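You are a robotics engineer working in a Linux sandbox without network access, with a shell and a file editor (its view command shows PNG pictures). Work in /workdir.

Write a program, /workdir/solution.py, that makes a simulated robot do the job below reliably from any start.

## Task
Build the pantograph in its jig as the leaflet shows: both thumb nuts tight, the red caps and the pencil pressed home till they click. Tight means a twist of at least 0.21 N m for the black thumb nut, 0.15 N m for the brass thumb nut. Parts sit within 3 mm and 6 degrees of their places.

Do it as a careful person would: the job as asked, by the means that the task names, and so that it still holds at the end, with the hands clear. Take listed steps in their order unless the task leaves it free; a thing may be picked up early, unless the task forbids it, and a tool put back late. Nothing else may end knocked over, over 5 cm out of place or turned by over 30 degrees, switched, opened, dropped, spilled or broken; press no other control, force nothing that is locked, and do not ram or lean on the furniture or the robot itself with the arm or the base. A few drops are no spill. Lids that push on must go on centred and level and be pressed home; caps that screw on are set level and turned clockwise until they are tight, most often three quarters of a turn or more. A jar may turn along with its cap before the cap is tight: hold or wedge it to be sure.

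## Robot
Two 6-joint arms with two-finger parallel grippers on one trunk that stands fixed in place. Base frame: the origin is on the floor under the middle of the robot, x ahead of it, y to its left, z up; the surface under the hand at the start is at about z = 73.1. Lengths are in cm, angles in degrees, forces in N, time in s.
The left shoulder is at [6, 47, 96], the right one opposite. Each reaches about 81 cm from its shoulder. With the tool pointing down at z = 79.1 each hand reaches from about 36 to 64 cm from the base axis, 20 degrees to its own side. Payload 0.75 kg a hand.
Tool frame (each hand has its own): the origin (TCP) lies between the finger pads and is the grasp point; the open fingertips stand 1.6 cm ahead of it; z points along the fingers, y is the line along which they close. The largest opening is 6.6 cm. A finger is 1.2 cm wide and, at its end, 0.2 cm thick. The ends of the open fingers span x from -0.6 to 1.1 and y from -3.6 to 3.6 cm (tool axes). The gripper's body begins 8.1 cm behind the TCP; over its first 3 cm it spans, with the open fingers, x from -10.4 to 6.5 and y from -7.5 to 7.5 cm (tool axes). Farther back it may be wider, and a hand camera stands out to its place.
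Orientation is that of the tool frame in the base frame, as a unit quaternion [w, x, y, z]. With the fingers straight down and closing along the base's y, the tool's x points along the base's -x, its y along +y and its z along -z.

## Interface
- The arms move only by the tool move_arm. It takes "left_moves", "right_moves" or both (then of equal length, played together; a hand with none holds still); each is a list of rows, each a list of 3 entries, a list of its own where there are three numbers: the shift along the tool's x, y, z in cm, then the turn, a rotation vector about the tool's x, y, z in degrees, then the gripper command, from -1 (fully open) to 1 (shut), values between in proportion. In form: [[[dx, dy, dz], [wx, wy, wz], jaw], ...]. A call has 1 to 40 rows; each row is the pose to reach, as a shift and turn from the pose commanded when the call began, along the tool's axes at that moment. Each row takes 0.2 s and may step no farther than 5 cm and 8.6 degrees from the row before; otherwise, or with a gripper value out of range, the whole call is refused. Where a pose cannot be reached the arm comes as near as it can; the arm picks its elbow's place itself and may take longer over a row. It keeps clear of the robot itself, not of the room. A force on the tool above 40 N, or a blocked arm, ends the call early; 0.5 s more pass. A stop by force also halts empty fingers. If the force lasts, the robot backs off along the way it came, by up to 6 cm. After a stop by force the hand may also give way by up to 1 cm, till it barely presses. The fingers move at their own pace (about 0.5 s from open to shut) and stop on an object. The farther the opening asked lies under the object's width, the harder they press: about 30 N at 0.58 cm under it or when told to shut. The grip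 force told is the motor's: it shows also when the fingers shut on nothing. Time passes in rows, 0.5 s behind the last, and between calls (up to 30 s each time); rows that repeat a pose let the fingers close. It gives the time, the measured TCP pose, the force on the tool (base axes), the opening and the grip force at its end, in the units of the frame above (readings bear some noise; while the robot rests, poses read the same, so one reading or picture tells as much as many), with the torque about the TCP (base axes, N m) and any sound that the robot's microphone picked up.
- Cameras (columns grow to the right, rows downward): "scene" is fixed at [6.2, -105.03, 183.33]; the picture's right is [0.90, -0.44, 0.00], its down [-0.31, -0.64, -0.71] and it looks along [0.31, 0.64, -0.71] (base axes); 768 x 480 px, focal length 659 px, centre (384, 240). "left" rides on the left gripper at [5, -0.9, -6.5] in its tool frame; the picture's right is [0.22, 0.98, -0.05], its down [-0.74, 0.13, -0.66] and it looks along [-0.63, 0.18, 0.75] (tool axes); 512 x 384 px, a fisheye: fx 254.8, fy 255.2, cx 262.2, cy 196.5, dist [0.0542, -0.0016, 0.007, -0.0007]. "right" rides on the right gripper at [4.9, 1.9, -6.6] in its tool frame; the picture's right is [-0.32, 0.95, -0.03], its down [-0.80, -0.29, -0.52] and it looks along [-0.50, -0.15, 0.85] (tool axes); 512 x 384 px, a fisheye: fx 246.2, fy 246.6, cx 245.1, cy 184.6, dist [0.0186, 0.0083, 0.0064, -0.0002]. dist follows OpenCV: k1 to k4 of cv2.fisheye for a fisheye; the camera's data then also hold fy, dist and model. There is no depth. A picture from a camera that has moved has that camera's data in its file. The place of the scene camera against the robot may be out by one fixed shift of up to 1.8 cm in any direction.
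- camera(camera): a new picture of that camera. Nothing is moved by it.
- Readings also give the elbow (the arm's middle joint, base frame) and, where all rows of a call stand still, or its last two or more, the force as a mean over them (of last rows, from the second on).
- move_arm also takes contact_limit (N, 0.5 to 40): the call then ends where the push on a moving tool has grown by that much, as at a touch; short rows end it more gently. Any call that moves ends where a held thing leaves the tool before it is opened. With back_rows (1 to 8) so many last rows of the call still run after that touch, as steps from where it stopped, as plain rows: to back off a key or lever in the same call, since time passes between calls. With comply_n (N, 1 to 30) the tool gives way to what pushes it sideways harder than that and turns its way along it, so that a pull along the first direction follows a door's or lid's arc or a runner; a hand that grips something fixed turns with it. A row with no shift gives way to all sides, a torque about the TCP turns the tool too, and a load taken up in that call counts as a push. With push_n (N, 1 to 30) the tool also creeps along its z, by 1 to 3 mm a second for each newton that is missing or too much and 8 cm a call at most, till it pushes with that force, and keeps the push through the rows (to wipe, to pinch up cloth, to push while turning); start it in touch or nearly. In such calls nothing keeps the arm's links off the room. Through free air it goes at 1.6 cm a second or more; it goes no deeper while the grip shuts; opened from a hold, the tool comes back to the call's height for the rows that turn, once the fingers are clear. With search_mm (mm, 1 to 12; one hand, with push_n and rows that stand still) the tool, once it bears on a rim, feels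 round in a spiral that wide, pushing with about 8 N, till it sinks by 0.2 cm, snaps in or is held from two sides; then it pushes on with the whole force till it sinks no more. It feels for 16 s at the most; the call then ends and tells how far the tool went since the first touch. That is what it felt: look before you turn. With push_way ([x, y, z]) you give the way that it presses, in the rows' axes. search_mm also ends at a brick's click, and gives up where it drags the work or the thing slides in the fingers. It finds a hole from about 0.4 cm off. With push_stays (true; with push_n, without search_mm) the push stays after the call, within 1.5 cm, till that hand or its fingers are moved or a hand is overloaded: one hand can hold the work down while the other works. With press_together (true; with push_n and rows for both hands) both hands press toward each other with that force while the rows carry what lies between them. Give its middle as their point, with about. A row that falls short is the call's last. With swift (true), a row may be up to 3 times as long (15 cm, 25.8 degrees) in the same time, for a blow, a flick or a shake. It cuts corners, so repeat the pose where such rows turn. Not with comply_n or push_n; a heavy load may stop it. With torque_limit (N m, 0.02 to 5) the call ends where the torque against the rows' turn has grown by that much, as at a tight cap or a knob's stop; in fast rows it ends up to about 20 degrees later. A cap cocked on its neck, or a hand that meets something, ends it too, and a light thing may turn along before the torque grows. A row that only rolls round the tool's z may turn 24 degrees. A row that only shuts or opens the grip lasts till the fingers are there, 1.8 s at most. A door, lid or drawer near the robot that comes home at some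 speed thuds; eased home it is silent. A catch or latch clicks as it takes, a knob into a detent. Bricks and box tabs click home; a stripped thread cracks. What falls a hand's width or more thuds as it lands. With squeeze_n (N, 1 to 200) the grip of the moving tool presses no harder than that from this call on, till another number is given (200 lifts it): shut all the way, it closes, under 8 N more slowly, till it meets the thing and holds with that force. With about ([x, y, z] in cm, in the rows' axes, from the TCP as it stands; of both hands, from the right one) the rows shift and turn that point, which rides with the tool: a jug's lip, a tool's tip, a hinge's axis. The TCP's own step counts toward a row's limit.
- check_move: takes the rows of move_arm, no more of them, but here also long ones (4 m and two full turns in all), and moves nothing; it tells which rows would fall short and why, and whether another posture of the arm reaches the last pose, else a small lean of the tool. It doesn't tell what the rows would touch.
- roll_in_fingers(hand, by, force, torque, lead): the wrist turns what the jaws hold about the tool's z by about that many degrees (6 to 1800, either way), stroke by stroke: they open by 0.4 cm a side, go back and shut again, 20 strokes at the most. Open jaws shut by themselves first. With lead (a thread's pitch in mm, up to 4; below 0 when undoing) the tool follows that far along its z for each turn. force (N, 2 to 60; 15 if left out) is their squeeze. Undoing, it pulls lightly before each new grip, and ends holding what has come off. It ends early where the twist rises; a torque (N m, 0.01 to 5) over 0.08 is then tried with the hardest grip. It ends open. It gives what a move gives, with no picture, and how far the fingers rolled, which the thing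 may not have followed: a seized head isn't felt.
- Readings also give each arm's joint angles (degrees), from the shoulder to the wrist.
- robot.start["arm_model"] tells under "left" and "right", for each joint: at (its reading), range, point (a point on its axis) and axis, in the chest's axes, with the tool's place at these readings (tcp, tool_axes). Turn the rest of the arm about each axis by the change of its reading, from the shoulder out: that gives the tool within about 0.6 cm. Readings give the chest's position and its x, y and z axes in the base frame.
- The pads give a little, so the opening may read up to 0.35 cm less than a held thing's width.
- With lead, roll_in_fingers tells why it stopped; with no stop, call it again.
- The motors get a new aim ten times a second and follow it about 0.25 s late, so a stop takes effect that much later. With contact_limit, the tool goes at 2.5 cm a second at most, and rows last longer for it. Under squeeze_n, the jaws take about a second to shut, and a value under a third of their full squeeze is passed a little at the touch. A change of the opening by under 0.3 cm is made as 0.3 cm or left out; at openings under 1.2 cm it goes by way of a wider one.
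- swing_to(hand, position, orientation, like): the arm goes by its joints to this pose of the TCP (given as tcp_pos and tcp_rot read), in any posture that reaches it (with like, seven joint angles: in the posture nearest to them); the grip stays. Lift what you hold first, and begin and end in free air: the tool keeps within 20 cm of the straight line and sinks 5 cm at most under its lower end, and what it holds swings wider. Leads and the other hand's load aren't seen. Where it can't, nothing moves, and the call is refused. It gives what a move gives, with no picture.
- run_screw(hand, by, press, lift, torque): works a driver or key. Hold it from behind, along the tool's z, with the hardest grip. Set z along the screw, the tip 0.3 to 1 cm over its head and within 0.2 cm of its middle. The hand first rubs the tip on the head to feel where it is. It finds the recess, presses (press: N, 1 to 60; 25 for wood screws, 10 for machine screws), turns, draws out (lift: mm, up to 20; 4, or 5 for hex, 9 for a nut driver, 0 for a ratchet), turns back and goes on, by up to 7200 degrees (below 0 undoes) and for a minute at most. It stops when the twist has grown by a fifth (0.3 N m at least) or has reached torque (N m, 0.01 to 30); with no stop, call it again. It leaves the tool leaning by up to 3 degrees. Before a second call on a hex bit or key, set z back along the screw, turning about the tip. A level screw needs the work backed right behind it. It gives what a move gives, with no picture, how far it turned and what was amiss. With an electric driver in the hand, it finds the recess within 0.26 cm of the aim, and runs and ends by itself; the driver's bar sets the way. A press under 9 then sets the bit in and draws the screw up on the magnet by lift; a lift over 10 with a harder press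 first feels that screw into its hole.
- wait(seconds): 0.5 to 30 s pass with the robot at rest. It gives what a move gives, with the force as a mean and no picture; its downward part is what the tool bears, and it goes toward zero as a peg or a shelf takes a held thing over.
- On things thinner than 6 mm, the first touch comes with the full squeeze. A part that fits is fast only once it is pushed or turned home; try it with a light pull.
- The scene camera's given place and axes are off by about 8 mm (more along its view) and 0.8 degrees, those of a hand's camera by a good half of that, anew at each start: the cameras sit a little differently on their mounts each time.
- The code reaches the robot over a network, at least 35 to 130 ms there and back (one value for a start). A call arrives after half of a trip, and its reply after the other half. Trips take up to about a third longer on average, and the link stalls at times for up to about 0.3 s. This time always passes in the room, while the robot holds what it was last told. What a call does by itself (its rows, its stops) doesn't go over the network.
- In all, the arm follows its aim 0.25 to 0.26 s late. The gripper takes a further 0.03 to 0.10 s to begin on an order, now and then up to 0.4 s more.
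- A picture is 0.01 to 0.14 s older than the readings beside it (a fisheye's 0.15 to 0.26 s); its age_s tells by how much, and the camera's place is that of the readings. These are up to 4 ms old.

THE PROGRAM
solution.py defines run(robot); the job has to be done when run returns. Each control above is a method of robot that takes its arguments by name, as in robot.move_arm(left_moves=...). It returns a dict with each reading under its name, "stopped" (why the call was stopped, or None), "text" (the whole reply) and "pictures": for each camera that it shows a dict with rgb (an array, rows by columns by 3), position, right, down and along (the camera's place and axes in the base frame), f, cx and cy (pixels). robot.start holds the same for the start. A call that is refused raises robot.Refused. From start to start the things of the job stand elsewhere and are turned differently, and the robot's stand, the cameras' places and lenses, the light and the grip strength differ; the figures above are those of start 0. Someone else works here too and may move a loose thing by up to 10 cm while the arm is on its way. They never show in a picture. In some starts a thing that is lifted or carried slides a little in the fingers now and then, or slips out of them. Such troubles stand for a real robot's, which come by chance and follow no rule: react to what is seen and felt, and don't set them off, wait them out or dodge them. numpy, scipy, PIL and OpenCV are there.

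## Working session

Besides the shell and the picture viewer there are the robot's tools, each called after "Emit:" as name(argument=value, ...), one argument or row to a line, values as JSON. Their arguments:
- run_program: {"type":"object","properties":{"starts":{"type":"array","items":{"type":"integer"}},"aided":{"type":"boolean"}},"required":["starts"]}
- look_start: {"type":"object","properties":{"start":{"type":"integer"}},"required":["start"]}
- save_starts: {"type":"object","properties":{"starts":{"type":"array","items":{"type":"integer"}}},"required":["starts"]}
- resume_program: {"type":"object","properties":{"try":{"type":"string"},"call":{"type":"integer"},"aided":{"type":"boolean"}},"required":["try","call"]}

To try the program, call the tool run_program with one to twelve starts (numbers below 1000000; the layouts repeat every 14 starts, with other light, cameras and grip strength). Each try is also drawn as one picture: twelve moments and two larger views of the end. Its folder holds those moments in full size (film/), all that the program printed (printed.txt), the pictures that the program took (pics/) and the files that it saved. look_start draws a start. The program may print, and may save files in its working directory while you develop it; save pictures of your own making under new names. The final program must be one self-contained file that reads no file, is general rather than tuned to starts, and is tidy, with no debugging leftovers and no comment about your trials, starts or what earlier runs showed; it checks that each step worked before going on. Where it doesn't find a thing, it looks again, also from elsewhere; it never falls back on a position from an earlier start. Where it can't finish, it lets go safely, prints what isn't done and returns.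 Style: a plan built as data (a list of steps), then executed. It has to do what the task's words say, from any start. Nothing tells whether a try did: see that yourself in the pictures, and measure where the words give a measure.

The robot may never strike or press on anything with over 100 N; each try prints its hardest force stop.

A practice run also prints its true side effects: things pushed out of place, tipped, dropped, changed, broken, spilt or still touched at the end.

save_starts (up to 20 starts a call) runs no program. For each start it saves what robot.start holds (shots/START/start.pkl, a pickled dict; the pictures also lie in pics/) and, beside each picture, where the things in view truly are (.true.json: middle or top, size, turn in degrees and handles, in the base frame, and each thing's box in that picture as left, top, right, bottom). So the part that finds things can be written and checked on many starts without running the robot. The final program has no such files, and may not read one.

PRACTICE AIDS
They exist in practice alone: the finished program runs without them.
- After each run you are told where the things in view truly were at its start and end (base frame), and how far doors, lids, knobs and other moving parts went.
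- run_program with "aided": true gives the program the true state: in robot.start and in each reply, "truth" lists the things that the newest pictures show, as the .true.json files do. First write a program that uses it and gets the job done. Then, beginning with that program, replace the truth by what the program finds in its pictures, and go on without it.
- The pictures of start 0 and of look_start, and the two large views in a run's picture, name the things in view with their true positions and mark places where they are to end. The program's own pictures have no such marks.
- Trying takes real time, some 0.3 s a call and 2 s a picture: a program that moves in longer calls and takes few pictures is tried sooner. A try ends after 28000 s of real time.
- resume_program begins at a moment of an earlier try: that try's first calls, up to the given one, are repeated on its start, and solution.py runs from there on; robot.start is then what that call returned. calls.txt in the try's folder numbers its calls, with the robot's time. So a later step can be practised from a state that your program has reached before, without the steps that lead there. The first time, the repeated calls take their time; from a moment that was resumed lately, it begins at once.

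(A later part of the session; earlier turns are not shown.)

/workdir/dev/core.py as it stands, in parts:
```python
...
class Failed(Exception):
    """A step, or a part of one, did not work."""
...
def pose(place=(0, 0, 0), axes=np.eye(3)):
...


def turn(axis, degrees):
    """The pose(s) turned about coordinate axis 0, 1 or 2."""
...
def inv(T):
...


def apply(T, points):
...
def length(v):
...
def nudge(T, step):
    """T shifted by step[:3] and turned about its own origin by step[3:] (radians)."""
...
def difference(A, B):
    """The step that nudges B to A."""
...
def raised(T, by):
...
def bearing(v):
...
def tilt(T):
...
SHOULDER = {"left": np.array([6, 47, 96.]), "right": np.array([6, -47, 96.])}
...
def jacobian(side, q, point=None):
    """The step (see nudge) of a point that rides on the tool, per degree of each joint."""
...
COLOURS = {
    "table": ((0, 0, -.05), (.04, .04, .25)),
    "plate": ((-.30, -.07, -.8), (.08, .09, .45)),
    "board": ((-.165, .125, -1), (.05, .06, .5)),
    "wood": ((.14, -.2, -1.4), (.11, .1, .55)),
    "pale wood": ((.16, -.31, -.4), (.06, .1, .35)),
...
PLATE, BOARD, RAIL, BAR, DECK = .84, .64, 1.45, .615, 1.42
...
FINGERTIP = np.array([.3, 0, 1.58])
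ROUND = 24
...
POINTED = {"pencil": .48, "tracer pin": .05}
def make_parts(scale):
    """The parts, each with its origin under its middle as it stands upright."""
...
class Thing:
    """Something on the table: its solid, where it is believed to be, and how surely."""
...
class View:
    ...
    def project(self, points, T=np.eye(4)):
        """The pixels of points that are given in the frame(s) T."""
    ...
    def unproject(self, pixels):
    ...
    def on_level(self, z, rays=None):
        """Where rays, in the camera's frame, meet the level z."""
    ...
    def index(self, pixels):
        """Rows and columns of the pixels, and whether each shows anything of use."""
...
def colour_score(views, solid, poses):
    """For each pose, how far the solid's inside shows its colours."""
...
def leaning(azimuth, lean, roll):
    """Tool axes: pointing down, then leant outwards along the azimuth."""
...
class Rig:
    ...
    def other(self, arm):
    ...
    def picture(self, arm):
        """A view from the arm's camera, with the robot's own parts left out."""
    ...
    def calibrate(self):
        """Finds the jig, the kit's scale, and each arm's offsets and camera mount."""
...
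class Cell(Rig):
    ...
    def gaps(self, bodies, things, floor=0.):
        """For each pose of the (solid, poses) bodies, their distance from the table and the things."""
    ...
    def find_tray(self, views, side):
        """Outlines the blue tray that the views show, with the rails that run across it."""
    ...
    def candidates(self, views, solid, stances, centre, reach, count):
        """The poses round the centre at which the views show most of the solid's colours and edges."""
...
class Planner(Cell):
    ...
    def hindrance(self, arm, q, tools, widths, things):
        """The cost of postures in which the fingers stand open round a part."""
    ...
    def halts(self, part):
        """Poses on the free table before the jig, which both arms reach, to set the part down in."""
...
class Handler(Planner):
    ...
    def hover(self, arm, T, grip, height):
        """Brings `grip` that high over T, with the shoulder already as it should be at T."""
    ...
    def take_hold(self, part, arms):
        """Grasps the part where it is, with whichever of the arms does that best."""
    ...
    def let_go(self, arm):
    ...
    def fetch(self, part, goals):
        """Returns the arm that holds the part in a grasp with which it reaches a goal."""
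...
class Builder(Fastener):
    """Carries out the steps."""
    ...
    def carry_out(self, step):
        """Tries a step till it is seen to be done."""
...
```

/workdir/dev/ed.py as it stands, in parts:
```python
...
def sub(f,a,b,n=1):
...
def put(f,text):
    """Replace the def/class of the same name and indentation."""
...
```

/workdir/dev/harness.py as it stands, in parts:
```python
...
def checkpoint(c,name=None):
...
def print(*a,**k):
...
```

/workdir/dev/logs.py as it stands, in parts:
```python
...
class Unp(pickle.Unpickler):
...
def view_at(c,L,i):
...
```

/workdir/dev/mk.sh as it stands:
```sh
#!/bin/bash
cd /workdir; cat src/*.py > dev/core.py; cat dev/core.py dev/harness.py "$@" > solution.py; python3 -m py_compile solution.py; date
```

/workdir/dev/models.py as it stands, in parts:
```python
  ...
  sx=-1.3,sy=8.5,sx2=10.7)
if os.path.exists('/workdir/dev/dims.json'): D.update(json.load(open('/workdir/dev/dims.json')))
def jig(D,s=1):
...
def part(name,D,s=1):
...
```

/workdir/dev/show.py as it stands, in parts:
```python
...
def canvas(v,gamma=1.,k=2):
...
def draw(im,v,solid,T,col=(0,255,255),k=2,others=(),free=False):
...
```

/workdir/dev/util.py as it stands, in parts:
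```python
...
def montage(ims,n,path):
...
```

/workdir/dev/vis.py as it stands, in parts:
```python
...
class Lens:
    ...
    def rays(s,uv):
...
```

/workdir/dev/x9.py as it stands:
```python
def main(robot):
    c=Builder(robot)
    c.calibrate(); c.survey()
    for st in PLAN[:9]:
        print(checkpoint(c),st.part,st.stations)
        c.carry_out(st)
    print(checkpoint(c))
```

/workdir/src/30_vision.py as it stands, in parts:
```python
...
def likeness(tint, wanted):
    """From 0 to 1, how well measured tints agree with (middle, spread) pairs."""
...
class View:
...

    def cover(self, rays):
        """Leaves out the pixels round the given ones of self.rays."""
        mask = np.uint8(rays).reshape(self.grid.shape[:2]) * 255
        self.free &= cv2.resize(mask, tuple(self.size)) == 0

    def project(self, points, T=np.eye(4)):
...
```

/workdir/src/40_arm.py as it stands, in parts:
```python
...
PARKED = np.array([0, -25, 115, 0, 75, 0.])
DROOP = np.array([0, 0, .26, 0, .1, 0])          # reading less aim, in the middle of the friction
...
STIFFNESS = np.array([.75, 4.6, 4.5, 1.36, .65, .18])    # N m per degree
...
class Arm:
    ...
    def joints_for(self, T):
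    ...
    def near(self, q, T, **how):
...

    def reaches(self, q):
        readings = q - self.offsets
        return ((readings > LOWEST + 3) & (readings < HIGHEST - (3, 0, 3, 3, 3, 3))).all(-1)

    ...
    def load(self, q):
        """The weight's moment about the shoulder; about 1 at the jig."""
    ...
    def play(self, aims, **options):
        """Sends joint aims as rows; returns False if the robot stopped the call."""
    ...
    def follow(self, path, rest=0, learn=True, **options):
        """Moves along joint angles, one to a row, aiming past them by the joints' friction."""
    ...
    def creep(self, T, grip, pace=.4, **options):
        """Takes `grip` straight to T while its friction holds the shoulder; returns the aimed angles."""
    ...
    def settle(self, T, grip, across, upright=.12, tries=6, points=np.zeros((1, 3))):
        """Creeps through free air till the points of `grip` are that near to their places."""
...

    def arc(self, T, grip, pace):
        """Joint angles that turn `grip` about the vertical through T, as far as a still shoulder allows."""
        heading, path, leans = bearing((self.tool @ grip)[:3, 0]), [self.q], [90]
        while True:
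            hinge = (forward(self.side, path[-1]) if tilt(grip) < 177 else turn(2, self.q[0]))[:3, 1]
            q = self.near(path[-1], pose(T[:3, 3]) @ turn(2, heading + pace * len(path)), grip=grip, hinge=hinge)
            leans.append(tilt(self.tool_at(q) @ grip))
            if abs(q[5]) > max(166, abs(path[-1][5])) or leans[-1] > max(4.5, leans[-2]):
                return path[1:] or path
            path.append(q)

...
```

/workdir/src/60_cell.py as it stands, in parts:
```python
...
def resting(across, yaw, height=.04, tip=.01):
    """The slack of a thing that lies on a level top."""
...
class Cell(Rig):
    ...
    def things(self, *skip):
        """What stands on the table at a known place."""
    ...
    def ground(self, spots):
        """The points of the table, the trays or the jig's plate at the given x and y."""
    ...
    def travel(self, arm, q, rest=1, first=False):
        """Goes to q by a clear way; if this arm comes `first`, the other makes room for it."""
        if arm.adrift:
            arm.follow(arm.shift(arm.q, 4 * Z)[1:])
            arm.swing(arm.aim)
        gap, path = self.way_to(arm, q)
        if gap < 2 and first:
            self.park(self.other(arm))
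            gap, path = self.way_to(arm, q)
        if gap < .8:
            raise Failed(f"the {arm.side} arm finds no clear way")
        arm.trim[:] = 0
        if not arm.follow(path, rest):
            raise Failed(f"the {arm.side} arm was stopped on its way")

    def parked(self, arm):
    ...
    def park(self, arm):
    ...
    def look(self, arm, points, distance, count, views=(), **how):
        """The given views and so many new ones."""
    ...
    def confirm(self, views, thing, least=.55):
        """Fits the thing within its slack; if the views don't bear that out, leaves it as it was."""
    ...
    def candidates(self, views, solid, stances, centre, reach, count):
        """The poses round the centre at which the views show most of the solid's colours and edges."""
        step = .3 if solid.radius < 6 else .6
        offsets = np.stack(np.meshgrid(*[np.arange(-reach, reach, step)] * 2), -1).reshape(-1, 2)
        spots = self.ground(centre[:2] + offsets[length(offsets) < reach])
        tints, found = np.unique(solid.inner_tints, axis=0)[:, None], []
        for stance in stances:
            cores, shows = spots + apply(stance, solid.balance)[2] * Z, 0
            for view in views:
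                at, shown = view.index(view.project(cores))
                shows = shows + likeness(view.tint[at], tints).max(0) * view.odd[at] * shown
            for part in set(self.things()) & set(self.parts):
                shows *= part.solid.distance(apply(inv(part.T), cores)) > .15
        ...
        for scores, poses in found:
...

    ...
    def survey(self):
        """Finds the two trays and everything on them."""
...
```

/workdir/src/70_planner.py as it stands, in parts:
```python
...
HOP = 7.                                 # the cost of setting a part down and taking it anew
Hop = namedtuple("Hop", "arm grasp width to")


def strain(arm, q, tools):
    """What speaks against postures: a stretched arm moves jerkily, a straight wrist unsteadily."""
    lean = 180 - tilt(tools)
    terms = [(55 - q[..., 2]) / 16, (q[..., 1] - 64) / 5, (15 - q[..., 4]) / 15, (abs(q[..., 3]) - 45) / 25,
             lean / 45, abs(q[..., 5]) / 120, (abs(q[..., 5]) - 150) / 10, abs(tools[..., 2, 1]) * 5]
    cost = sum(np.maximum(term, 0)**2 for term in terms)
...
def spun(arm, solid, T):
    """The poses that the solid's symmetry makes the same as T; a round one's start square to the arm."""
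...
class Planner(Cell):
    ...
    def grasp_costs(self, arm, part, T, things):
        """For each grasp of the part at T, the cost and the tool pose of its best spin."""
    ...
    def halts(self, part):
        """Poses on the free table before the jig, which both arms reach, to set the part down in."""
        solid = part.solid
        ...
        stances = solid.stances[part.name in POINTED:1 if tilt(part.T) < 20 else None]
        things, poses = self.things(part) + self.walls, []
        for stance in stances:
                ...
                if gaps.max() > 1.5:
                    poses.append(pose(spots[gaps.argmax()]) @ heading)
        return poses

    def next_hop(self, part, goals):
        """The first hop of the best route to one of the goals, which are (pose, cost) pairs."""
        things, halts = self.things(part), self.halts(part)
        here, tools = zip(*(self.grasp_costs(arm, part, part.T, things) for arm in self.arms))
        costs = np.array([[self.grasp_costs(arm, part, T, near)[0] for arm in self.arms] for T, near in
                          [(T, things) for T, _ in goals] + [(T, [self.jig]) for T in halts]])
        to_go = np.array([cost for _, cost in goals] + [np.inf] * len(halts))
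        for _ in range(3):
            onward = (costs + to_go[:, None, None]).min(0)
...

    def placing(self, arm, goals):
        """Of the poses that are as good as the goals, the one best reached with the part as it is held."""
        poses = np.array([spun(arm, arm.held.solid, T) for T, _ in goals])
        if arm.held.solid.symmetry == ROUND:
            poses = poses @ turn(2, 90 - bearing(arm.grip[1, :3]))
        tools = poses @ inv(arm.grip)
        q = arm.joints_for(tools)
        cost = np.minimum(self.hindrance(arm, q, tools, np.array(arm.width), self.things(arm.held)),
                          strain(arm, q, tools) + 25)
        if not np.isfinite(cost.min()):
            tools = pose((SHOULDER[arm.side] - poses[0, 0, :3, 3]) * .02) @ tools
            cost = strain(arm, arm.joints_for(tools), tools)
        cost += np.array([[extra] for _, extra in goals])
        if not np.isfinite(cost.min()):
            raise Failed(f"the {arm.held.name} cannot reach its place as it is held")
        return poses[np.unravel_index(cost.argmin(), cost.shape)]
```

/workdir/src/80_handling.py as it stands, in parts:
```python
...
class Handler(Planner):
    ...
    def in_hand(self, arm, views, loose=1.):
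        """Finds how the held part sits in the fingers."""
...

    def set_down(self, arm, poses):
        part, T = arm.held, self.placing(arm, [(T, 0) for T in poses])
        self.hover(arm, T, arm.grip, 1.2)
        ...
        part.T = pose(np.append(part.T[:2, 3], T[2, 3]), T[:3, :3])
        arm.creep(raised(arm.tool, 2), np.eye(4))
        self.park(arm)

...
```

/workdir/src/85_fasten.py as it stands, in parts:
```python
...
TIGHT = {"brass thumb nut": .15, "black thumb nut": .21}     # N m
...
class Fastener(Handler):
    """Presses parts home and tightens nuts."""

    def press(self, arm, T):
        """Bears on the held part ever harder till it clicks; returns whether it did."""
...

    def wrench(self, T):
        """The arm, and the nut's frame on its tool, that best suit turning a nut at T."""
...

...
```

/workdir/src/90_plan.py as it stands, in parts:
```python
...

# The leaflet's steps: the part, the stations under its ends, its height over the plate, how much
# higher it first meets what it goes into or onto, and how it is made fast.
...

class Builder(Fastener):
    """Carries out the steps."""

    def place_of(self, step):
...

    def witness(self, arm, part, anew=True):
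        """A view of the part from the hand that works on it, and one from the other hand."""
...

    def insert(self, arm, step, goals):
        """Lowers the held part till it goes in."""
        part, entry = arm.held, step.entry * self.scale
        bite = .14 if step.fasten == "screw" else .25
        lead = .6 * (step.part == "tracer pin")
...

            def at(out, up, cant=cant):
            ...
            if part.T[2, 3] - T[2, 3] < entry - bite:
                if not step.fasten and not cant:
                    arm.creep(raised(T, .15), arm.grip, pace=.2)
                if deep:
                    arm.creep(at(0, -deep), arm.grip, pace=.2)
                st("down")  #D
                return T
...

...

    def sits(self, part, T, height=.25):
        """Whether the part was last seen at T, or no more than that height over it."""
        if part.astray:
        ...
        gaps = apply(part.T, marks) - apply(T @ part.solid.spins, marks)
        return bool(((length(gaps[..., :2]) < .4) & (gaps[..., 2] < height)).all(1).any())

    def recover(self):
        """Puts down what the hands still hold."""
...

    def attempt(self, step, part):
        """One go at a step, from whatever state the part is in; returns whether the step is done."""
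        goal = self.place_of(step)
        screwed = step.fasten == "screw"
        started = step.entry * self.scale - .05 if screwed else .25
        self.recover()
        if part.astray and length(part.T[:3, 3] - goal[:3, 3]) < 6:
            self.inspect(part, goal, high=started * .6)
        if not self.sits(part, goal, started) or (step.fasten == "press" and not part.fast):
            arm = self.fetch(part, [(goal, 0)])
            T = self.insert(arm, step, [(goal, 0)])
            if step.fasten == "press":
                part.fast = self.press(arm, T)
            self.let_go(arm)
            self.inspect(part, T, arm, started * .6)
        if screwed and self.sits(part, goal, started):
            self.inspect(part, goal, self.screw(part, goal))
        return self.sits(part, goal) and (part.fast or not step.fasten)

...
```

```bash
cd /workdir
python3 - <<'E'
import sys; sys.path.insert(0,'/workdir/dev')
from ed import *
put('src/40_arm.py','''
    def bear(self, T, force):
        """Presses `grip` straight down with about that force, keeping it over T."""
        q = self.near(self.q, raised(T, (self.tool @ self.grip - T)[2, 3]), grip=self.grip)
        torques = np.degrees(jacobian(self.side, q, T[:3, 3])[2]) * -force / 100
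        lag = DROOP + np.eye(6)[1] * self.sag[1] * self.load(q)
        return self.play(np.linspace(self.aim, q - self.offsets - lag + torques / STIFFNESS, 4)[1:])
''')
f='src/85_fasten.py'
s=open(f).read(); a=s.index('    def press'); b=s.index('    def wrench')
s=s[:a]+'''    def touch(self, cap, arms):
        """Brings the shut fingertips of one of the arms down on a cap, as its `grip`; returns arm and pose."""
        top, leans, choices = pose(apply(cap.T, cap.solid.high * Z)), np.arange(0, 66, 2.5), []
        for arm in arms:
            tips = FINGERTIP + np.outer(leans > 0, .4 * X)
            tools = top @ leaning(bearing(top[:3, 3] - SHOULDER[arm.side]), leans, 0) @ pose(-tips)
            costs = self.hindrance(arm, arm.joints_for(tools), tools, np.array(0.), self.things(cap))
            choices.append((costs.min(), arm, tools[costs.argmin()]))
        cost, arm, tool = min(choices, key=lambda choice: choice[0])
        if not np.isfinite(cost):
            raise Failed(f"no fingertip gets at the {cap.name}")
        arm.opening, arm.grip = 0, inv(tool) @ top
        self.hover(arm, top, arm.grip, 1.5)
        arm.settle(raised(top, .3), arm.grip, .1, .2, tries=4)
        arm.creep(raised(top, -.1), arm.grip, pace=.1)
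        return arm, top

    def push(self, arm, T):
        """Bears down ever harder till it clicks, and eases off again; returns whether it clicked."""
        arm.heard, aim = "", T
        for force in range(3, 40, 3):
            stopped = not arm.bear(aim, force)
            drift = (arm.tool @ arm.grip - T)[:3, 3]
            print("   F%d" % force, drift, arm.force.round())  #D
            if stopped or "snap" in arm.heard or length(arm.force) > 33 or length(drift) > .9:
                break
            aim = pose(drift * (-.4, -.4, 0)) @ aim
        arm.ease()
        return "snap" in arm.heard

    def press_cap(self, cap, T):
        arm, top = self.touch(cap, self.arms)
        cap.fast = self.push(arm, top)
        return arm

    def press_pencil(self, pencil, T):
        """The pencil's bar would tip over its rest, so the left hand holds the linkage down meanwhile."""
        left, right = self.arms
        cap = max((part for part in self.parts if part.name == "red cap"), key=lambda part: part.T[1, 3])
        self.take_hold(pencil, [right])
        top = self.touch(cap, [left])[1]
        for force in (5, 10, 14):
            left.bear(top, force)
        pencil.fast = self.push(right, pencil.T)
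        left.ease()
        left.withdraw()
        right.settle(pose((T - pencil.T)[:3, 3] * (1, 1, 0)) @ pencil.T, right.grip, .08, .3, tries=3)
        self.let_go(right)
        return right

'''+s[b:]
open(f,'w').write(s)
sub('src/40_arm.py','''    def arc(''','''    def ease(self):
        """Stops bearing down."""
        if not self.adrift:
            self.follow([self.q], rest=1)

    def withdraw(self):
        self.creep(raised(self.tool, 2.5), np.eye(4))

    def arc(''')
sub('src/60_cell.py',"        if gap < 2 and first:","        if gap < 2 and first and not self.other(arm).held:")
f='src/90_plan.py'
s=open(f).read(); a=s.index('# The leaflet'); b=s.index('class Builder')
s=s[:a]+'''# The leaflet's steps: the part, the stations under its ends, and its height over the plate; how much
# higher it first meets what it goes into or onto; how much higher it rests till it is made fast, and by what.
Step = namedtuple("Step", "part stations height entry proud fasten", defaults=(0, None))
PLAN = [
    Step("anchor block", ["anchor"], 0, .62),
    Step("tracer pin", ["tracer"], 0, .6),
    Step("pivot pin", ["apex"], 0, .845),
    Step("pivot pin", ["left"], 0, .845),
    Step("pivot pin", ["right"], 0, .845),
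    Step("anchor bar", ["anchor", "apex"], DECK, 2.26),
    Step("short bar", ["tracer", "right"], DECK, 2.26),
    Step("short bar", ["tracer", "left"], DECK + BAR, 1.64),
    Step("pencil bar", ["apex", "pencil"], DECK + BAR, 1.64),
    Step("red cap", ["apex"], DECK + 2 * BAR, 1.03, .15, Fastener.press_cap),
    Step("red cap", ["left"], DECK + 2 * BAR, 1.03, .15, Fastener.press_cap),
    Step("red cap", ["right"], DECK + 2 * BAR, 1.03, .15, Fastener.press_cap),
    Step("brass thumb nut", ["tracer"], DECK + 2 * BAR, .86, .6, Fastener.screw),
    Step("black thumb nut", ["anchor"], DECK + BAR, 1., .76, Fastener.screw),
    Step("pencil", ["pencil"], .12, 3.98, .12, Fastener.press_pencil),
]


'''+s[b:]
open(f,'w').write(s)
sub(f,'.14 if step.fasten == "screw" else .25','.14 if step.part in TIGHT else .25')
sub(f,'''                if not step.fasten and not cant:
                    arm.creep(raised(T, .15), arm.grip, pace=.2)
                if deep:
                    arm.creep(at(0, -deep), arm.grip, pace=.2)
''','''                if not cant and step.part not in TIGHT:
                    arm.creep(at(0, -deep) if deep else raised(T, step.proud + .15), arm.grip, pace=.2)
''')
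put(f,'''
    def inspect(self, part, T):
        """Looks for the part at about T: with the hands that are near, or else from new places."""
        part.T = raised(T, .1)
        part.slack = resting(.08, .1 / part.solid.radius, .3, .1 / part.solid.radius)
        views = [self.picture(arm) for arm in self.arms if not self.parked(arm)]
        part.astray = len(views) < 2 or not self.confirm(views, part, .45)
        if part.astray:
            arm = min(self.arms, key=lambda arm: length(part.middle - SHOULDER[arm.side]))
            views = self.look(arm, apply(part.T, part.solid.inner), 11 + part.solid.radius, 1, views, skip=[part])
            part.astray = not self.confirm(views, part, .45)
        print("   seated", not part.astray, "%.2f" % part.match, part.seen, difference(part.T, T) * [1, 1, 1, 57, 57, 57])  #D
''')
sub(f,'''    def sits(self, part, T, height=.25):
        """Whether the part was last seen at T, or no more than that height over it."""''','''    def sits(self, part, T):
        """Whether the part was last seen at T, or lower."""''')
sub(f,"gaps[..., 2] < height","gaps[..., 2] < .2")
put(f,'''
    def attempt(self, step, part):
        """One go at a step, from whatever state the part is in; returns whether the step is done."""
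        goal, proud = self.place_of(step), step.proud * self.scale
        self.recover()
        if part.astray and length(part.T[:3, 3] - goal[:3, 3]) < 6:
            self.inspect(part, raised(goal, proud))
        if not part.fast and not self.sits(part, raised(goal, proud)):
            arm = self.fetch(part, [(goal, 0)])
            T = self.insert(arm, step, [(goal, 0)])
            self.let_go(arm)
            arm.withdraw()
            self.inspect(part, raised(T, proud))
        if step.fasten and self.sits(part, raised(goal, proud)):
            step.fasten(self, part, goal).withdraw()
            self.inspect(part, goal)
        return self.sits(part, goal) and (part.fast or not step.fasten)
''')
E
grep -v -e settled -e grip runs/025_start0/trace.txt | tail -24 | cut -c1-150
```

```text
  landed [-0.14 -0.29 0.11] [0.3 8.9 -0.4] [22. -0. 1.]
  swept [-0.03 -0.13 -0.5] [-0.1 8.3 -0.1] [-4. -1. -1.]
  sunk [0.01 -0.15 -0.72] [-0.1 7.9 -0.1] [17. -0. 3.]
  down [0.01 -0.15 -0.72] [-0.1 7.9 -0.1] [17. -0. 3.]
  seated True 0.68 116 [-0. 0.08 0.11 0.43 -1.87 -0.82]
162 pivot pin ['right']
  picked right w 0.50/0.62 m 0.71 lean 4 [0.11 0.01 1.76] [0.08 0.01 1.76]
  landed [-0.21 -0. 0.41] [-0. 8.7 0.] [-17. -0. 1.]
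  swept [0.14 -0.17 0.21] [0. 7.4 -0.1] [14. -1. 9.]
  sunk [0.28 -0.18 0.21] [0.1 6.8 -0.2] [5. -1. 9.]
  landed [-0.15 -0.24 0.38] [-0.1 9.1 -0.] [16. -1. 8.]
  swept [0.24 -0.06 0.36] [-0.1 8. 0.1] [-4. -1. 1.]
  sunk [0.43 -0.29 0.3] [-0.1 6.9 -0.1] [16. -1. 10.]
  landed [-0.09 -0.07 0.34] [-0.2 8.8 -0.2] [15. -1. 6.]
  swept [0.1 -0.05 0.31] [-0. 8.1 -0.2] [-10. -1. 5.]
  sunk [0.25 -0.22 0.27] [-0.1 7.4 -0.2] [11. -2. 11.]
  landed [-0.17 -0.12 0.52] [-0. 9.6 -0.] [1. 1. 0.]
  swept [0.19 -0.27 0.24] [-0. 8.4 -0.1] [13. -1. 9.]
  sunk [0.38 -0.25 0.26] [-0. 7.8 -0.2] [9. -1. 8.]
  landed [-0.16 -0.21 0.09] [-0. 9.7 -0.1] [-1. 1. 5.]
  swept [0.2 -0.24 0.04] [0. 8.7 -0.1] [17. -1. 8.]
  sunk [0.3 -0.38 0.02] [-0. 8.1 -0.1] [16. -1. 8.]
  TROUBLE the pivot pin does not go in
cpu 29 calls 223
```

```bash
cd /workdir/dev && grep -e settled -e grip ../runs/025_start0/trace.txt | tail -10 | cut -c1-150; cat t6.py | head -30; python3 sn.py 025_start0 "pivot pin"
```

```text
  grip [0.11 -0.03 -0.03 0.35 0.82 -0.29] m 0.56 [28. 70. 24. -0. 90. 0.]
  settled [-0.11 -0.14 0.36] [-0. 8.9 -0.1] [14. 0. 0.]
  grip [0.04 0. -0.1 -0.18 0.14 -0.07] m 0.60 [27. 70. 23. 0. 90. -0.]
  settled [-0.03 -0.12 0.42] [-0. 9.2 -0.1] [17. -0. 4.]
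  grip [0.05 -0.02 0.01 0.08 0.14 -0.19] m 0.66 [28. 70. 24. 0. 89. 0.]
  settled [-0.07 -0.06 0.48] [-0. 9. -0.] [12. -0. 0.]
  grip [0.04 0.03 -0.02 -0.66 0.74 -0.03] m 0.65 [28. 71. 24. 0. 89. 0.]
  settled [-0.05 -0.06 0.35] [-0. 9.5 0.] [9. -1. -2.]
  grip [-0.15 -0. 0.18 -0.04 0.16 -0.73] m 0.72 [28. 69. 27. -1. 86. 0.]
  settled [-0.16 -0.11 0.21] [0. 9.9 0.1] [3. 0. -1.]
from lag import *
rows=[]
for run in ['024_start3','025_start11','025_start13','025_start0','025_start9','025_start1','022_start7']:
    L=pickle.load(open('../runs/'+run+'/log.pkl','rb'))
    for side in SHOULDER:
        R=[(n,q,dq,q-qa,tau,L[i][2][side+'_force'][2]) for i,n,q,dq,qa,tau in track(L,side) if np.isfinite(qa).all() and q[4]>15 and q[2]>30]
        n,q,dq,lag,tau,fz=map(np.array,zip(*R)); s=''
        for j in (0,2,3,4,5):
            a,b=[lag[(sg*dq[:,j]>.15)&(fz<1.5)&(q[:,1]>35),j] for sg in (1,-1)]
            s+=' | j%d %5.2f %5.2f'%(j,(np.median(a)+np.median(b))/2,(np.median(b)-np.median(a))/2)
        print(run[4:].ljust(8),side[0],s); rows+=R
n,q,dq,lag,tau,fz=map(np.array,zip(*rows))
for j in (1,2,4):
  for lo,hi in ((30,42),(42,55),(55,70),(70,130)):
    s=''
    for short in (1,0):
      for sg in (1,-1):
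        k=(sg*dq[:,j]>.15)&(fz<1.5)&(q[:,2]>lo)&(q[:,2]<hi)&((np.abs(dq).max(1)<4)==short)
        s+='  n%3d %5.2f+-%.2f'%(k.sum(),np.median(lag[k,j]),lag[k,j].std()) if k.any() else ' '*18
    print(j,lo,s)
6 n120 pick  0.77 | 7 n131 in_hand  0.75 | 8 n139 inspect  0.62 | 9 n141 pick  0.73 | 10 n152 in_hand  0.60 | 11 n162 inspect  0.68 | 12 n165 pick  0.71 | 13 n177 in_hand  0.56 | 14 n189 in_hand  0.60 | 15 n199 in_hand  0.66 | 16 n209 in_hand  0.65 | 17 n219 in_hand  0.72
```

```bash
cd /workdir && python3 - <<'E'
import sys; sys.path.insert(0,'/workdir/dev')
from ed import *
f='src/70_planner.py'
sub(f,'''Hop = namedtuple("Hop", "arm grasp width to")
''','''Hop = namedtuple("Hop", "arm grasp width to")
# A pose to let a part go in, with how far its top then leans away from the arm, and what speaks against it.
Goal = namedtuple("Goal", "T cant cost", defaults=(0, 0))


def canted(arm, goal):
    return nudge(goal.T, np.r_[0, 0, 0, arm.outward(goal.T)[:, 1] * np.radians(goal.cant)])
''')
sub('src/40_arm.py','''    def reaches(''','''    def outward(self, T):
        """Level axes with x from the shoulder towards T."""
        return turn(2, bearing(T[:3, 3] - SHOULDER[self.side]))[:3, :3]

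    def reaches(''')
sub(f,'''poses.append(pose(spots[gaps.argmax()]) @ heading)
        return poses''','''goals.append(Goal(pose(spots[gaps.argmax()]) @ heading))
        return goals''')
sub(f,"things, poses = self.things(part) + self.walls, []","things, goals = self.things(part) + self.walls, []")
sub(f,'"""Poses on the free','"""Places on the free')
sub(f,"one of the goals, which are (pose, cost) pairs.","one of the goals.")
sub(f,'''        costs = np.array([[self.grasp_costs(arm, part, T, near)[0] for arm in self.arms] for T, near in
                          [(T, things) for T, _ in goals] + [(T, [self.jig]) for T in halts]])
        to_go = np.array([cost for _, cost in goals] + [np.inf] * len(halts))
''','''        costs = np.array([[self.grasp_costs(arm, part, canted(arm, goal), near)[0] for arm in self.arms]
                          for some, near in ((goals, things), (halts, [self.jig])) for goal in some])
        to_go = np.array([goal.cost for goal in goals] + [np.inf] * len(halts))
''')
put(f,'''
    def placing(self, arm, goals):
        """Of the goals, in all the turns that are as good, the one best reached with the part as it is held."""
        poses = np.array([spun(arm, arm.held.solid, canted(arm, goal)) for goal in goals])
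        if arm.held.solid.symmetry == ROUND:
            poses = poses @ turn(2, 90 - bearing(arm.grip[1, :3]))
        for short in (0, .2, .4, .8, 1.5):
            tools = pose(-short * arm.outward(goals[0].T)[:, 0]) @ poses @ inv(arm.grip)
            q = arm.joints_for(tools)
            cost = np.minimum(self.hindrance(arm, q, tools, np.array(arm.width), self.things(arm.held)),
                              strain(arm, q, tools) + 25) + np.array([[goal.cost] for goal in goals])
            if np.isfinite(cost.min()):
                k, spin = np.unravel_index(cost.argmin(), cost.shape)
                return goals[k]._replace(T=goals[k].T @ inv(canted(arm, goals[k])) @ poses[k, spin])
        raise Failed(f"the {arm.held.name} cannot reach its place as it is held")
''')
sub('src/80_handling.py','''    def set_down(self, arm, poses):
        part, T = arm.held, self.placing(arm, [(T, 0) for T in poses])''','''    def set_down(self, arm, goals):
        part, T = arm.held, self.placing(arm, goals).T''')
sub('src/80_handling.py',"        arm.creep(raised(arm.tool, 2), np.eye(4))\n","        arm.withdraw()\n")
f='src/90_plan.py'
put(f,'''
    def insert(self, arm, step):
        """Lowers the held part till it goes in; returns the pose that it is to have there."""
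        part, seat = arm.held, self.place_of(step)[2, 3]
        for look in range(5):
            goal = self.placing(arm, self.goals(step))
            mouth = raised(canted(arm, goal), seat + step.entry * self.scale - goal.T[2, 3])
            self.hover(arm, canted(arm, goal), arm.grip, (mouth - goal.T)[2, 3] + 1.1 + .6 * (part.name in POINTED))
            before = arm.grip
            if not self.in_hand(arm, self.witness(arm, part, anew=look % 2 == 0)):
                print("   in_hand failed", part.match, part.seen)  #D
            print("   grip", difference(arm.grip, before) * [1, 1, 1, 57, 57, 57], "m %.2f" % part.match, arm.q.round(1), goal.cant)  #D
            if length(difference(arm.grip, before)[3:]) > .07:
                continue
            if self.sweep(arm, mouth, goal.cant) if step.height == 0 else self.peck(arm, mouth):
                if part.name not in TIGHT:
                    arm.creep(canted(arm, goal), arm.grip, pace=.15)
                self.st(arm, mouth, "down")  #D
                return raised(goal.T, seat - goal.T[2, 3])
        raise Failed(f"the {part.name} does not go in")
''')
sub(f,'''    def insert(''','''    def st(self, arm, mouth, word):  #D
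        d, axes = difference(arm.held.T, mouth), arm.outward(mouth)  #D
        print("   " + word, d[:3] @ axes, np.degrees(d[3:] @ axes).round(1), (arm.force @ axes).round())  #D
  #D
    def goals(self, step):
        """The ways to bring a part to its place.  Leaning towards the arm, it reaches a far place best."""
        ways = {"anchor block": [(0, 2.5, 0)], "tracer pin": [(0, 5, 0)], "pencil": [(2.1, 0, 0)],
                "pivot pin": [(0, 9, 0), (.1, -10, 1)] + [(.4, -cant, cant / 4) for cant in (12.5, 15, 17.5, 20)],
                "red cap": [(.3, 0, 0)] + [(.55, -cant, 2 + cant / 3) for cant in (2.5, 5, 7.5, 10, 12.5, 15)]}
        return [Goal(raised(self.place_of(step), high * self.scale), cant, cost)
                for high, cant, cost in ways.get(step.part, [(step.proud + .15, 0, 0)])]

    def sweep(self, arm, mouth, cant):
        """Dips the held part's low edge into its socket and slides it to the wall; returns whether it sank."""
        axes = arm.outward(mouth)
        aside = self.random.normal(0, .03)
        outs = (-.1, -.4, 0) if cant > 0 else (.15, .15, -.35)
        ups = (1. if arm.held.name in POINTED else .5, -.3, -.6)
        above, landed, swept = (pose(axes @ (out, aside, up)) @ mouth for out, up in zip(outs, ups))
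        arm.settle(above, arm.grip, .1, .2)
        self.st(arm, mouth, "settled")  #D
        arm.creep(landed, arm.grip, pace=.2)
        self.st(arm, mouth, "landed")  #D
        arm.creep(swept, arm.grip, pace=.04)
        self.st(arm, mouth, "swept")  #D
        arm.creep(raised(mouth, -.7), arm.grip, pace=.1)
        self.st(arm, mouth, "sunk")  #D
        return (arm.held.T - mouth)[2, 3] < -.2

    def peck(self, arm, mouth):
        """Sets the held part on what it goes onto, a few times if need be; returns whether it sank."""
        part = arm.held
        ends = np.outer([-1, 1], X) * max(0, part.solid.high[0] - 1)
        for spread in (0, .03, .05, .07):
            spot = pose(arm.outward(mouth) @ self.random.normal((-.03, 0, 0), (spread, spread, 0))) @ mouth
            arm.settle(raised(spot, .3), arm.grip, .08, .2, points=ends)
            self.st(arm, mouth, "settled")  #D
            for depth in (.15, .55):
                arm.creep(raised(spot, -depth), arm.grip, pace=.1)
                self.st(arm, mouth, "pecked")  #D
            if (part.T - mouth)[2, 3] < (-.14 if part.name in TIGHT else -.25):
                return True
        return False

    def insert(''')
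sub(f,"self.fetch(part, [(goal, 0)])","self.fetch(part, self.goals(step))")
sub(f,"self.insert(arm, step, [(goal, 0)])","self.insert(arm, step)")
E
cat > dev/t4.py <<'E'
from logs import *
def world(path):
    n,c=Unp(open('/workdir/runs/'+path,'rb')).load(); S=make_parts(c.scale)
    for p in c.parts: p.solid=S[p.name]; p.__dict__.setdefault('setbacks',0); p.__dict__.setdefault('built',False)
    for a in c.arms: a.reading=PARKED.copy()
    return c
if __name__=='__main__':
  for run in sys.argv[2:]:
    c=world(sorted(glob.glob('/workdir/runs/'+run+'/cell_0*.pkl'))[0][14:]); print('==',run)
    for k,st in enumerate(PLAN):
        G=c.place_of(st); p=min([p for p in c.parts if p.name==st.part and not p.built],key=lambda p:length(p.middle-G[:3,3])); t=time.time(); s=''
        if sys.argv[1]=='all' or k in eval(sys.argv[1]):
          try:
            for _ in range(3):
                h=c.next_hop(p,c.goals(st)); a=h.arm; T0=p.T@h.grasp; a.held=p; a.grip=inv(h.grasp); a.width=h.width
                try: g=c.placing(a,c.goals(st) if h.to is None else [h.to]); p.T=canted(a,g)
                finally: a.held=None
                s+=' %s lean %d tip %s q %s ->%s cant %s'%(a.side[0],180-tilt(T0)+.5,apply(h.grasp,FINGERTIP)[::2].round(1),a.joints_for(T0)[[2,5]].round(),a.joints_for(p.T@h.grasp)[1:].round(),g.cant)
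                if h.to is None: break
          except Failed as e: s+=str(e)
          print(st.part[:10],st.stations[-1],' '.join(s.split()),'t%.1f'%(time.time()-t))
        p.T=G; p.built=True
E
dev/mk.sh dev/x9.py; cd dev; python3 t4.py 2,3,4,9 025_start0 025_start1 025_start6 025_start9
```

```text
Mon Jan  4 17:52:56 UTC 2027
== 025_start0
pivot pin apex r lean 40 tip [0.1 2. ] q [117. 145.] ->[65. 52. -0. 13. 0.] cant -10 t0.3
pivot pin left r lean 20 tip [0.3 1.8] q [137. -58.] ->[63. 46. 0. 41. 0.] cant -10 t0.6
pivot pin right r lean 15 tip [0.2 1.8] q [141. 1.] ->[58. 51. -0. 65. 0.] cant 9 t0.7
red cap apex r lean 45 tip [-0.3 0.5] q [ 55. -10.] ->[ 67. 43. -27. 30. -142.] cant 0 t0.5
== 025_start1
pivot pin apex r lean 45 tip [0.1 3. ] q [125. 155.] ->[70. 44. -1. 12. 1.] cant -10 t0.3
pivot pin left r lean 40 tip [-0.1 2. ] q [ 128. -153.] ->[69. 44. -0. 17. 0.] cant -10 t0.6
pivot pin right r lean 5 tip [0.1 1.7] q [134. 1.] ->[56. 58. -0. 51. 0.] cant -10 t0.7
red cap apex r lean 55 tip [0.1 1.1] q [106. 157.] ->[70. 42. -1. 14. 0.] cant 0 t0.3
== 025_start6
pivot pin apex r lean 45 tip [0.1 3. ] q [ 98. 138.] ->[69. 46. -0. 11. 0.] cant -10 t0.3
pivot pin left r lean 40 tip [0.1 1.9] q [ 98. 136.] ->[67. 48. -0. 15. -0.] cant -10 t0.7
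pivot pin right r lean 20 tip [0.3 1.8] q [115. 1.] ->[61. 47. -0. 61. 0.] cant 9 t0.7
red cap apex r lean 55 tip [-0.1 1.1] q [ 61. -137.] ->[69. 44. -0. 13. 0.] cant 0 t0.4
== 025_start9
pivot pin apex no grasp takes the pivot pin to its place t0.4
pivot pin left r lean 20 tip [-0. 1.6] q [ 138. -119.] ->[65. 45. 1. 41. -0.] cant -10 t0.7
pivot pin right r lean 5 tip [-0.1 1.5] q [138. 23.] ->[61. 48. 0. 67. -0.] cant -10 t0.8
red cap apex r lean 45 tip [0. 0.9] q [104. 146.] ->[64. 51. 1. 21. -0.] cant 0 t0.6
```

```bash
cd /workdir/dev; cat > /tmp/a.py <<'E'
import sys; sys.path.insert(0,'/workdir/dev')
from t4 import *
c=world('025_start9/cell_0089.pkl')
print(c.jig.T[:3,3],c.table,[(p.name[:9],p.T[:2,3].round().tolist()) for p in c.parts])
P=[p for p in c.parts if p.name=='pivot pin']
H=c.halts(P[0]); print([h.T[:3,3] for h in H])
for p in P: print([np.isfinite(c.grasp_costs(a,p,p.T,c.things(p))[0]).sum() for a in c.arms])
for g in H+c.goals(PLAN[2]): print(g.cant,[np.isfinite(c.grasp_costs(a,p,canted(a,g),c.things(p))[0]).sum() for a in c.arms],[length((g.T[:3,3]-SHOULDER[a.side])[:2]) for a in c.arms])
E
python3 /tmp/a.py
```

```text
[45.53 -7.27 73.02] 72.27531682131557 [('pencil ba', [50.0, 31.0]), ('anchor ba', [50.0, 36.0]), ('short bar', [41.0, 29.0]), ('short bar', [41.0, 24.0]), ('red cap', [34.0, -32.0]), ('red cap', [31.0, -36.0]), ('red cap', [38.0, -26.0]), ('pencil', [41.0, -43.0]), ('brass thu', [40.0, -33.0]), ('tracer pi', [36.0, -39.0]), ('black thu', [42.0, -38.0]), ('anchor bl', [46.0, -32.0]), ('pivot pin', [31.0, -30.0]), ('pivot pin', [28.0, -33.0]), ('pivot pin', [61.0, -15.0])]
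[array([33.  ,  0.  , 72.28])]
[np.int64(0), np.int64(86)]
[np.int64(0), np.int64(86)]
[np.int64(0), np.int64(0)]
0 [np.int64(80), np.int64(82)] [np.float64(54.20332093147061), np.float64(54.20332093147061)]
9 [np.int64(0), np.int64(24)] [np.float64(78.62749665350519), np.float64(71.73268228321291)]
-10 [np.int64(0), np.int64(30)] [np.float64(78.62749665350519), np.float64(71.73268228321291)]
-12.5 [np.int64(0), np.int64(32)] [np.float64(78.62749665350519), np.float64(71.73268228321291)]
-15 [np.int64(0), np.int64(34)] [np.float64(78.62749665350519), np.float64(71.73268228321291)]
-17.5 [np.int64(0), np.int64(36)] [np.float64(78.62749665350519), np.float64(71.73268228321291)]
-20 [np.int64(0), np.int64(41)] [np.float64(78.62749665350519), np.float64(71.73268228321291)]
```

```bash
cd /workdir/dev; cat > /tmp/a.py <<'E'
import sys; sys.path.insert(0,'/workdir/dev')
from t4 import *
n,c,L=load('025_start9','cell_0089.pkl')
for a in c.arms: a.heard=''
I=[i for i in range(50,90) if L[i][0]=='camera' and L[i][1]['camera']=='right']; print(I)
V=[view_at(c,L,i) for i in I]; ims=[]
for v in V[:6]:
    im=canvas(v,.8,1)
    for p in c.parts+[c.trays['right']]: draw(im,v,p.solid,p.T,k=1)
    ims.append(im)
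montage(ims,3,'../tmp/m.png'); print([round(p.match,2) for p in c.parts],c.trays['right'].T[:3,3])
E
python3 /tmp/a.py
```

```text
[64, 66, 68, 70, 72, 74, 76, 78, 80, 82, 84, 86, 88]
[np.float64(0.74), np.float64(0.81), np.float64(0.73), np.float64(0.69), np.float64(0.79), np.float64(0.74), np.float64(0.73), np.float64(0.65), np.float64(0.84), np.float64(0.58), np.float64(0.78), np.float64(0.72), np.float64(0.69), np.float64(0.71), np.float64(0.56)] [ 38.16 -33.3   72.84]
```

View /workdir/tmp/m.png

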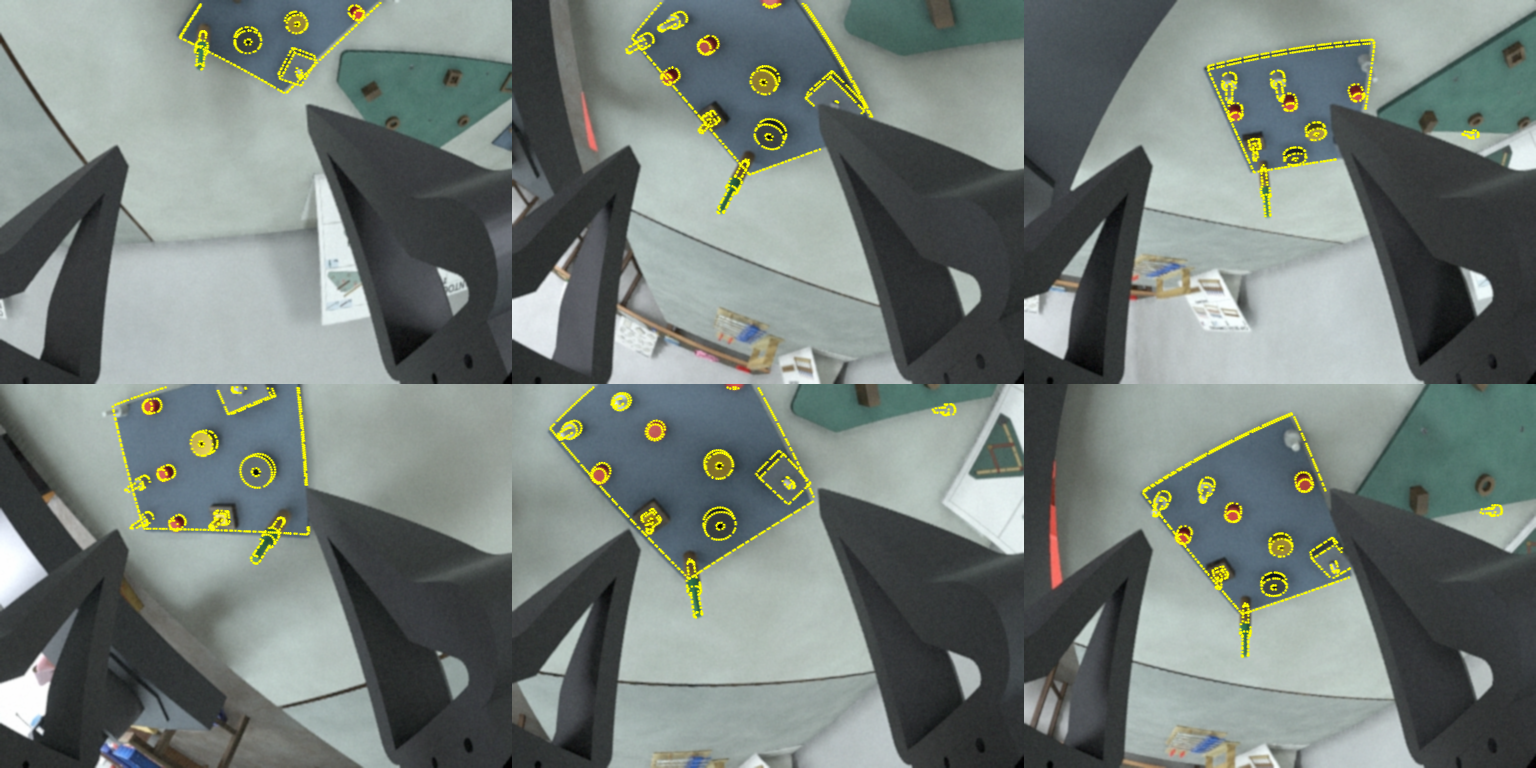

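```bash
cd /workdir/dev; cat >> /tmp/a.py <<'E'
p=c.parts[-1]; p.T=None
for VV in (V[:6],V[6:12]):
  print(c.find_tray(VV,'right').solid.high)
  for T in c.candidates(VV,p.solid,p.solid.stances[:1],c.trays['right'].T[:3,3],19,8):
    t=Thing('x',p.solid,T); t.slack=resting(.25,.2,.08); ok=c.confirm(VV,t,.1); print(T[:3,3],t.T[:3,3],round(t.match,2),colour_score(VV,p.solid,t.T).round(2))
t=Thing('x',p.solid,pose(V[5].on_level(73.3,V[5].unproject(np.array([[269,58.]])))[0]-.45*Z)); t.slack=resting(.3,.2,.08); c.confirm(V[:6],t,.1); print(t.T[:3,3],t.match,colour_score(V[:6],p.solid,t.T),[colour_score(V[:6],p.solid,q.T) for q in c.parts[-3:-1]])
for v in V[:6]:
    at,sh=v.index(v.project(p.solid.inner,t.T)); print(sh.mean(),np.median(v.tint[at],0),v.odd[at].mean())
E
python3 /tmp/a.py | tail -n +3
```

```text
[10.13  7.75  0.  ]
[ 48.22 -26.82  72.28] [ 47.88 -26.57  72.29] 0.26 0.85
[ 41.62 -25.92  72.28] [ 41.61 -25.86  72.26] 0.2 0.92
[ 40.42 -25.02  72.28] [ 40.4  -25.02  72.26] 0.14 0.88
[ 42.52 -26.22  72.28] [ 42.39 -26.14  72.29] 0.19 0.93
[ 47.32 -26.82  72.28] [ 47.53 -26.75  72.22] 0.22 0.88
[ 43.72 -26.52  72.28] [ 43.84 -26.62  72.18] 0.23 0.89
[ 47.62 -30.12  72.28] [ 47.82 -29.97  72.2 ] 0.22 0.87
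[ 50.62 -30.72  72.28] [ 50.49 -31.07  72.28] 0.17 0.91
[10.1   7.77  0.  ]
[ 47.06 -29.8   72.28] [ 47.22 -29.76  72.18] 0.25 0.92
[ 47.96 -30.1   72.28] [ 48.22 -30.13  72.19] 0.26 0.92
[ 46.16 -29.2   72.28] [ 46.44 -29.32  72.34] 0.21 0.91
[ 44.96 -28.3   72.28] [ 45.1  -28.29  72.26] 0.2 0.91
[ 44.66 -26.8   72.28] [ 44.5  -26.82  72.33] 0.23 0.9
[ 44.06 -27.7   72.28] [ 44.19 -27.61  72.29] 0.19 0.92
[ 45.56 -26.8   72.28] [ 45.51 -26.72  72.25] 0.18 0.88
[ 43.46 -27.1   72.28] [ 43.63 -27.19  72.25] 0.21 0.91
[ 35.36 -22.93  72.9 ] 0.6692742014545312 0.676027456828776 [np.float64(0.813818255495594), np.float64(0.6878249905511022)]
0.0 [-0.   0.   0.2] 0.20038383
0.0 [-0.02  0.03 -1.42] 0.24332288
1.0 [ 0.    0.03 -0.22] 0.75709116
1.0 [-0.01  0.01 -0.11] 0.864993
0.0 [ 0.02  0.01 -0.08] 0.24906525
1.0 [-0.    0.01 -0.12] 0.593366
```

```bash
cd /workdir && python3 - <<'E'
import sys; sys.path.insert(0,'/workdir/dev')
from ed import *
sub('src/60_cell.py','''        tints, found = np.unique(solid.inner_tints, axis=0)[:, None], []
''','''        tints, found = np.unique(solid.inner_tints, axis=0)[:, None], []
        for view in views:
            view.dull(self.ground(view.on_level(self.table + .3))[:, 2] == self.table, "table")
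''')
sub('src/30_vision.py','''    def cover(self, rays):
        """Leaves out the pixels round the given ones of self.rays."""
        mask = np.uint8(rays).reshape(self.grid.shape[:2]) * 255
        self.free &= cv2.resize(mask, tuple(self.size)) == 0
''','''    def pixels_of(self, rays):
        """The pixels round the given ones of self.rays."""
        return cv2.resize(np.uint8(rays).reshape(self.grid.shape[:2]) * 255, tuple(self.size)) > 0

    def cover(self, rays):
        self.free &= ~self.pixels_of(rays)

    def dull(self, rays, colour):
        """Notes that the colour is to be expected along these rays."""
        self.odd[self.pixels_of(rays) & (likeness(self.tint, COLOURS[colour]) > .5)] = .2
''')
E
cat > dev/x9.py <<'E'
def main(robot):
    c=Builder(robot)
    c.calibrate(); c.survey()
    for st in PLAN:
        print(checkpoint(c),st.part,st.stations)
        c.carry_out(st)
    print(checkpoint(c),'end')
    for a in c.arms: c.park(a)
    builtins.print('DONE')
E
cat > dev/sum.py <<'E'
import sys,glob,re
for d in sorted(glob.glob('/workdir/runs/%s*'%sys.argv[1]),key=lambda d:int(d.split('start')[1])):
    t=open(d+'/trace.txt').read(); out=[]
    for k,b in enumerate(re.split(r'\n(?=\d+ )',t)):
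        m=re.match(r'(\d+) (\w+) ?(\w*)',b)
        if not m: continue
        F=re.findall(r'  F(\d+) ',b); s='%s:%s%s'%(m[1],m[2][:2],m[3][:1])
        for w,l,n in (('picked','g',1),('  grip','L',1),('settled','p',1),('TROUBLE','T!',0),('seated False','S!',0),('in_hand failed','H!',0),('passed its limit','F!',0),('  stroke','s',0),('thud','thud',0),('pop','pop',0),('left the tool','slip',0)):
            if b.count(w)>n: s+=' %s%d'%(l,b.count(w))
        out.append(s+(' F'+F[-1] if F else ''))
    print(d[14:],'(%d)'%(int(d.split('start')[1])%14),'|'.join(out))
E
dev/mk.sh dev/x9.py; cd dev; python3 /tmp/a.py | sed -n 4,6p
```

```text
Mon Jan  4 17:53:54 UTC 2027
[ 35.32 -22.92  72.84] [ 35.35 -22.93  72.9 ] 0.65 0.56
[ 35.92 -23.52  72.84] [ 35.36 -22.94  72.88] 0.63 0.57
[ 34.72 -22.32  72.84] [ 35.34 -22.92  72.9 ] 0.66 0.55
```

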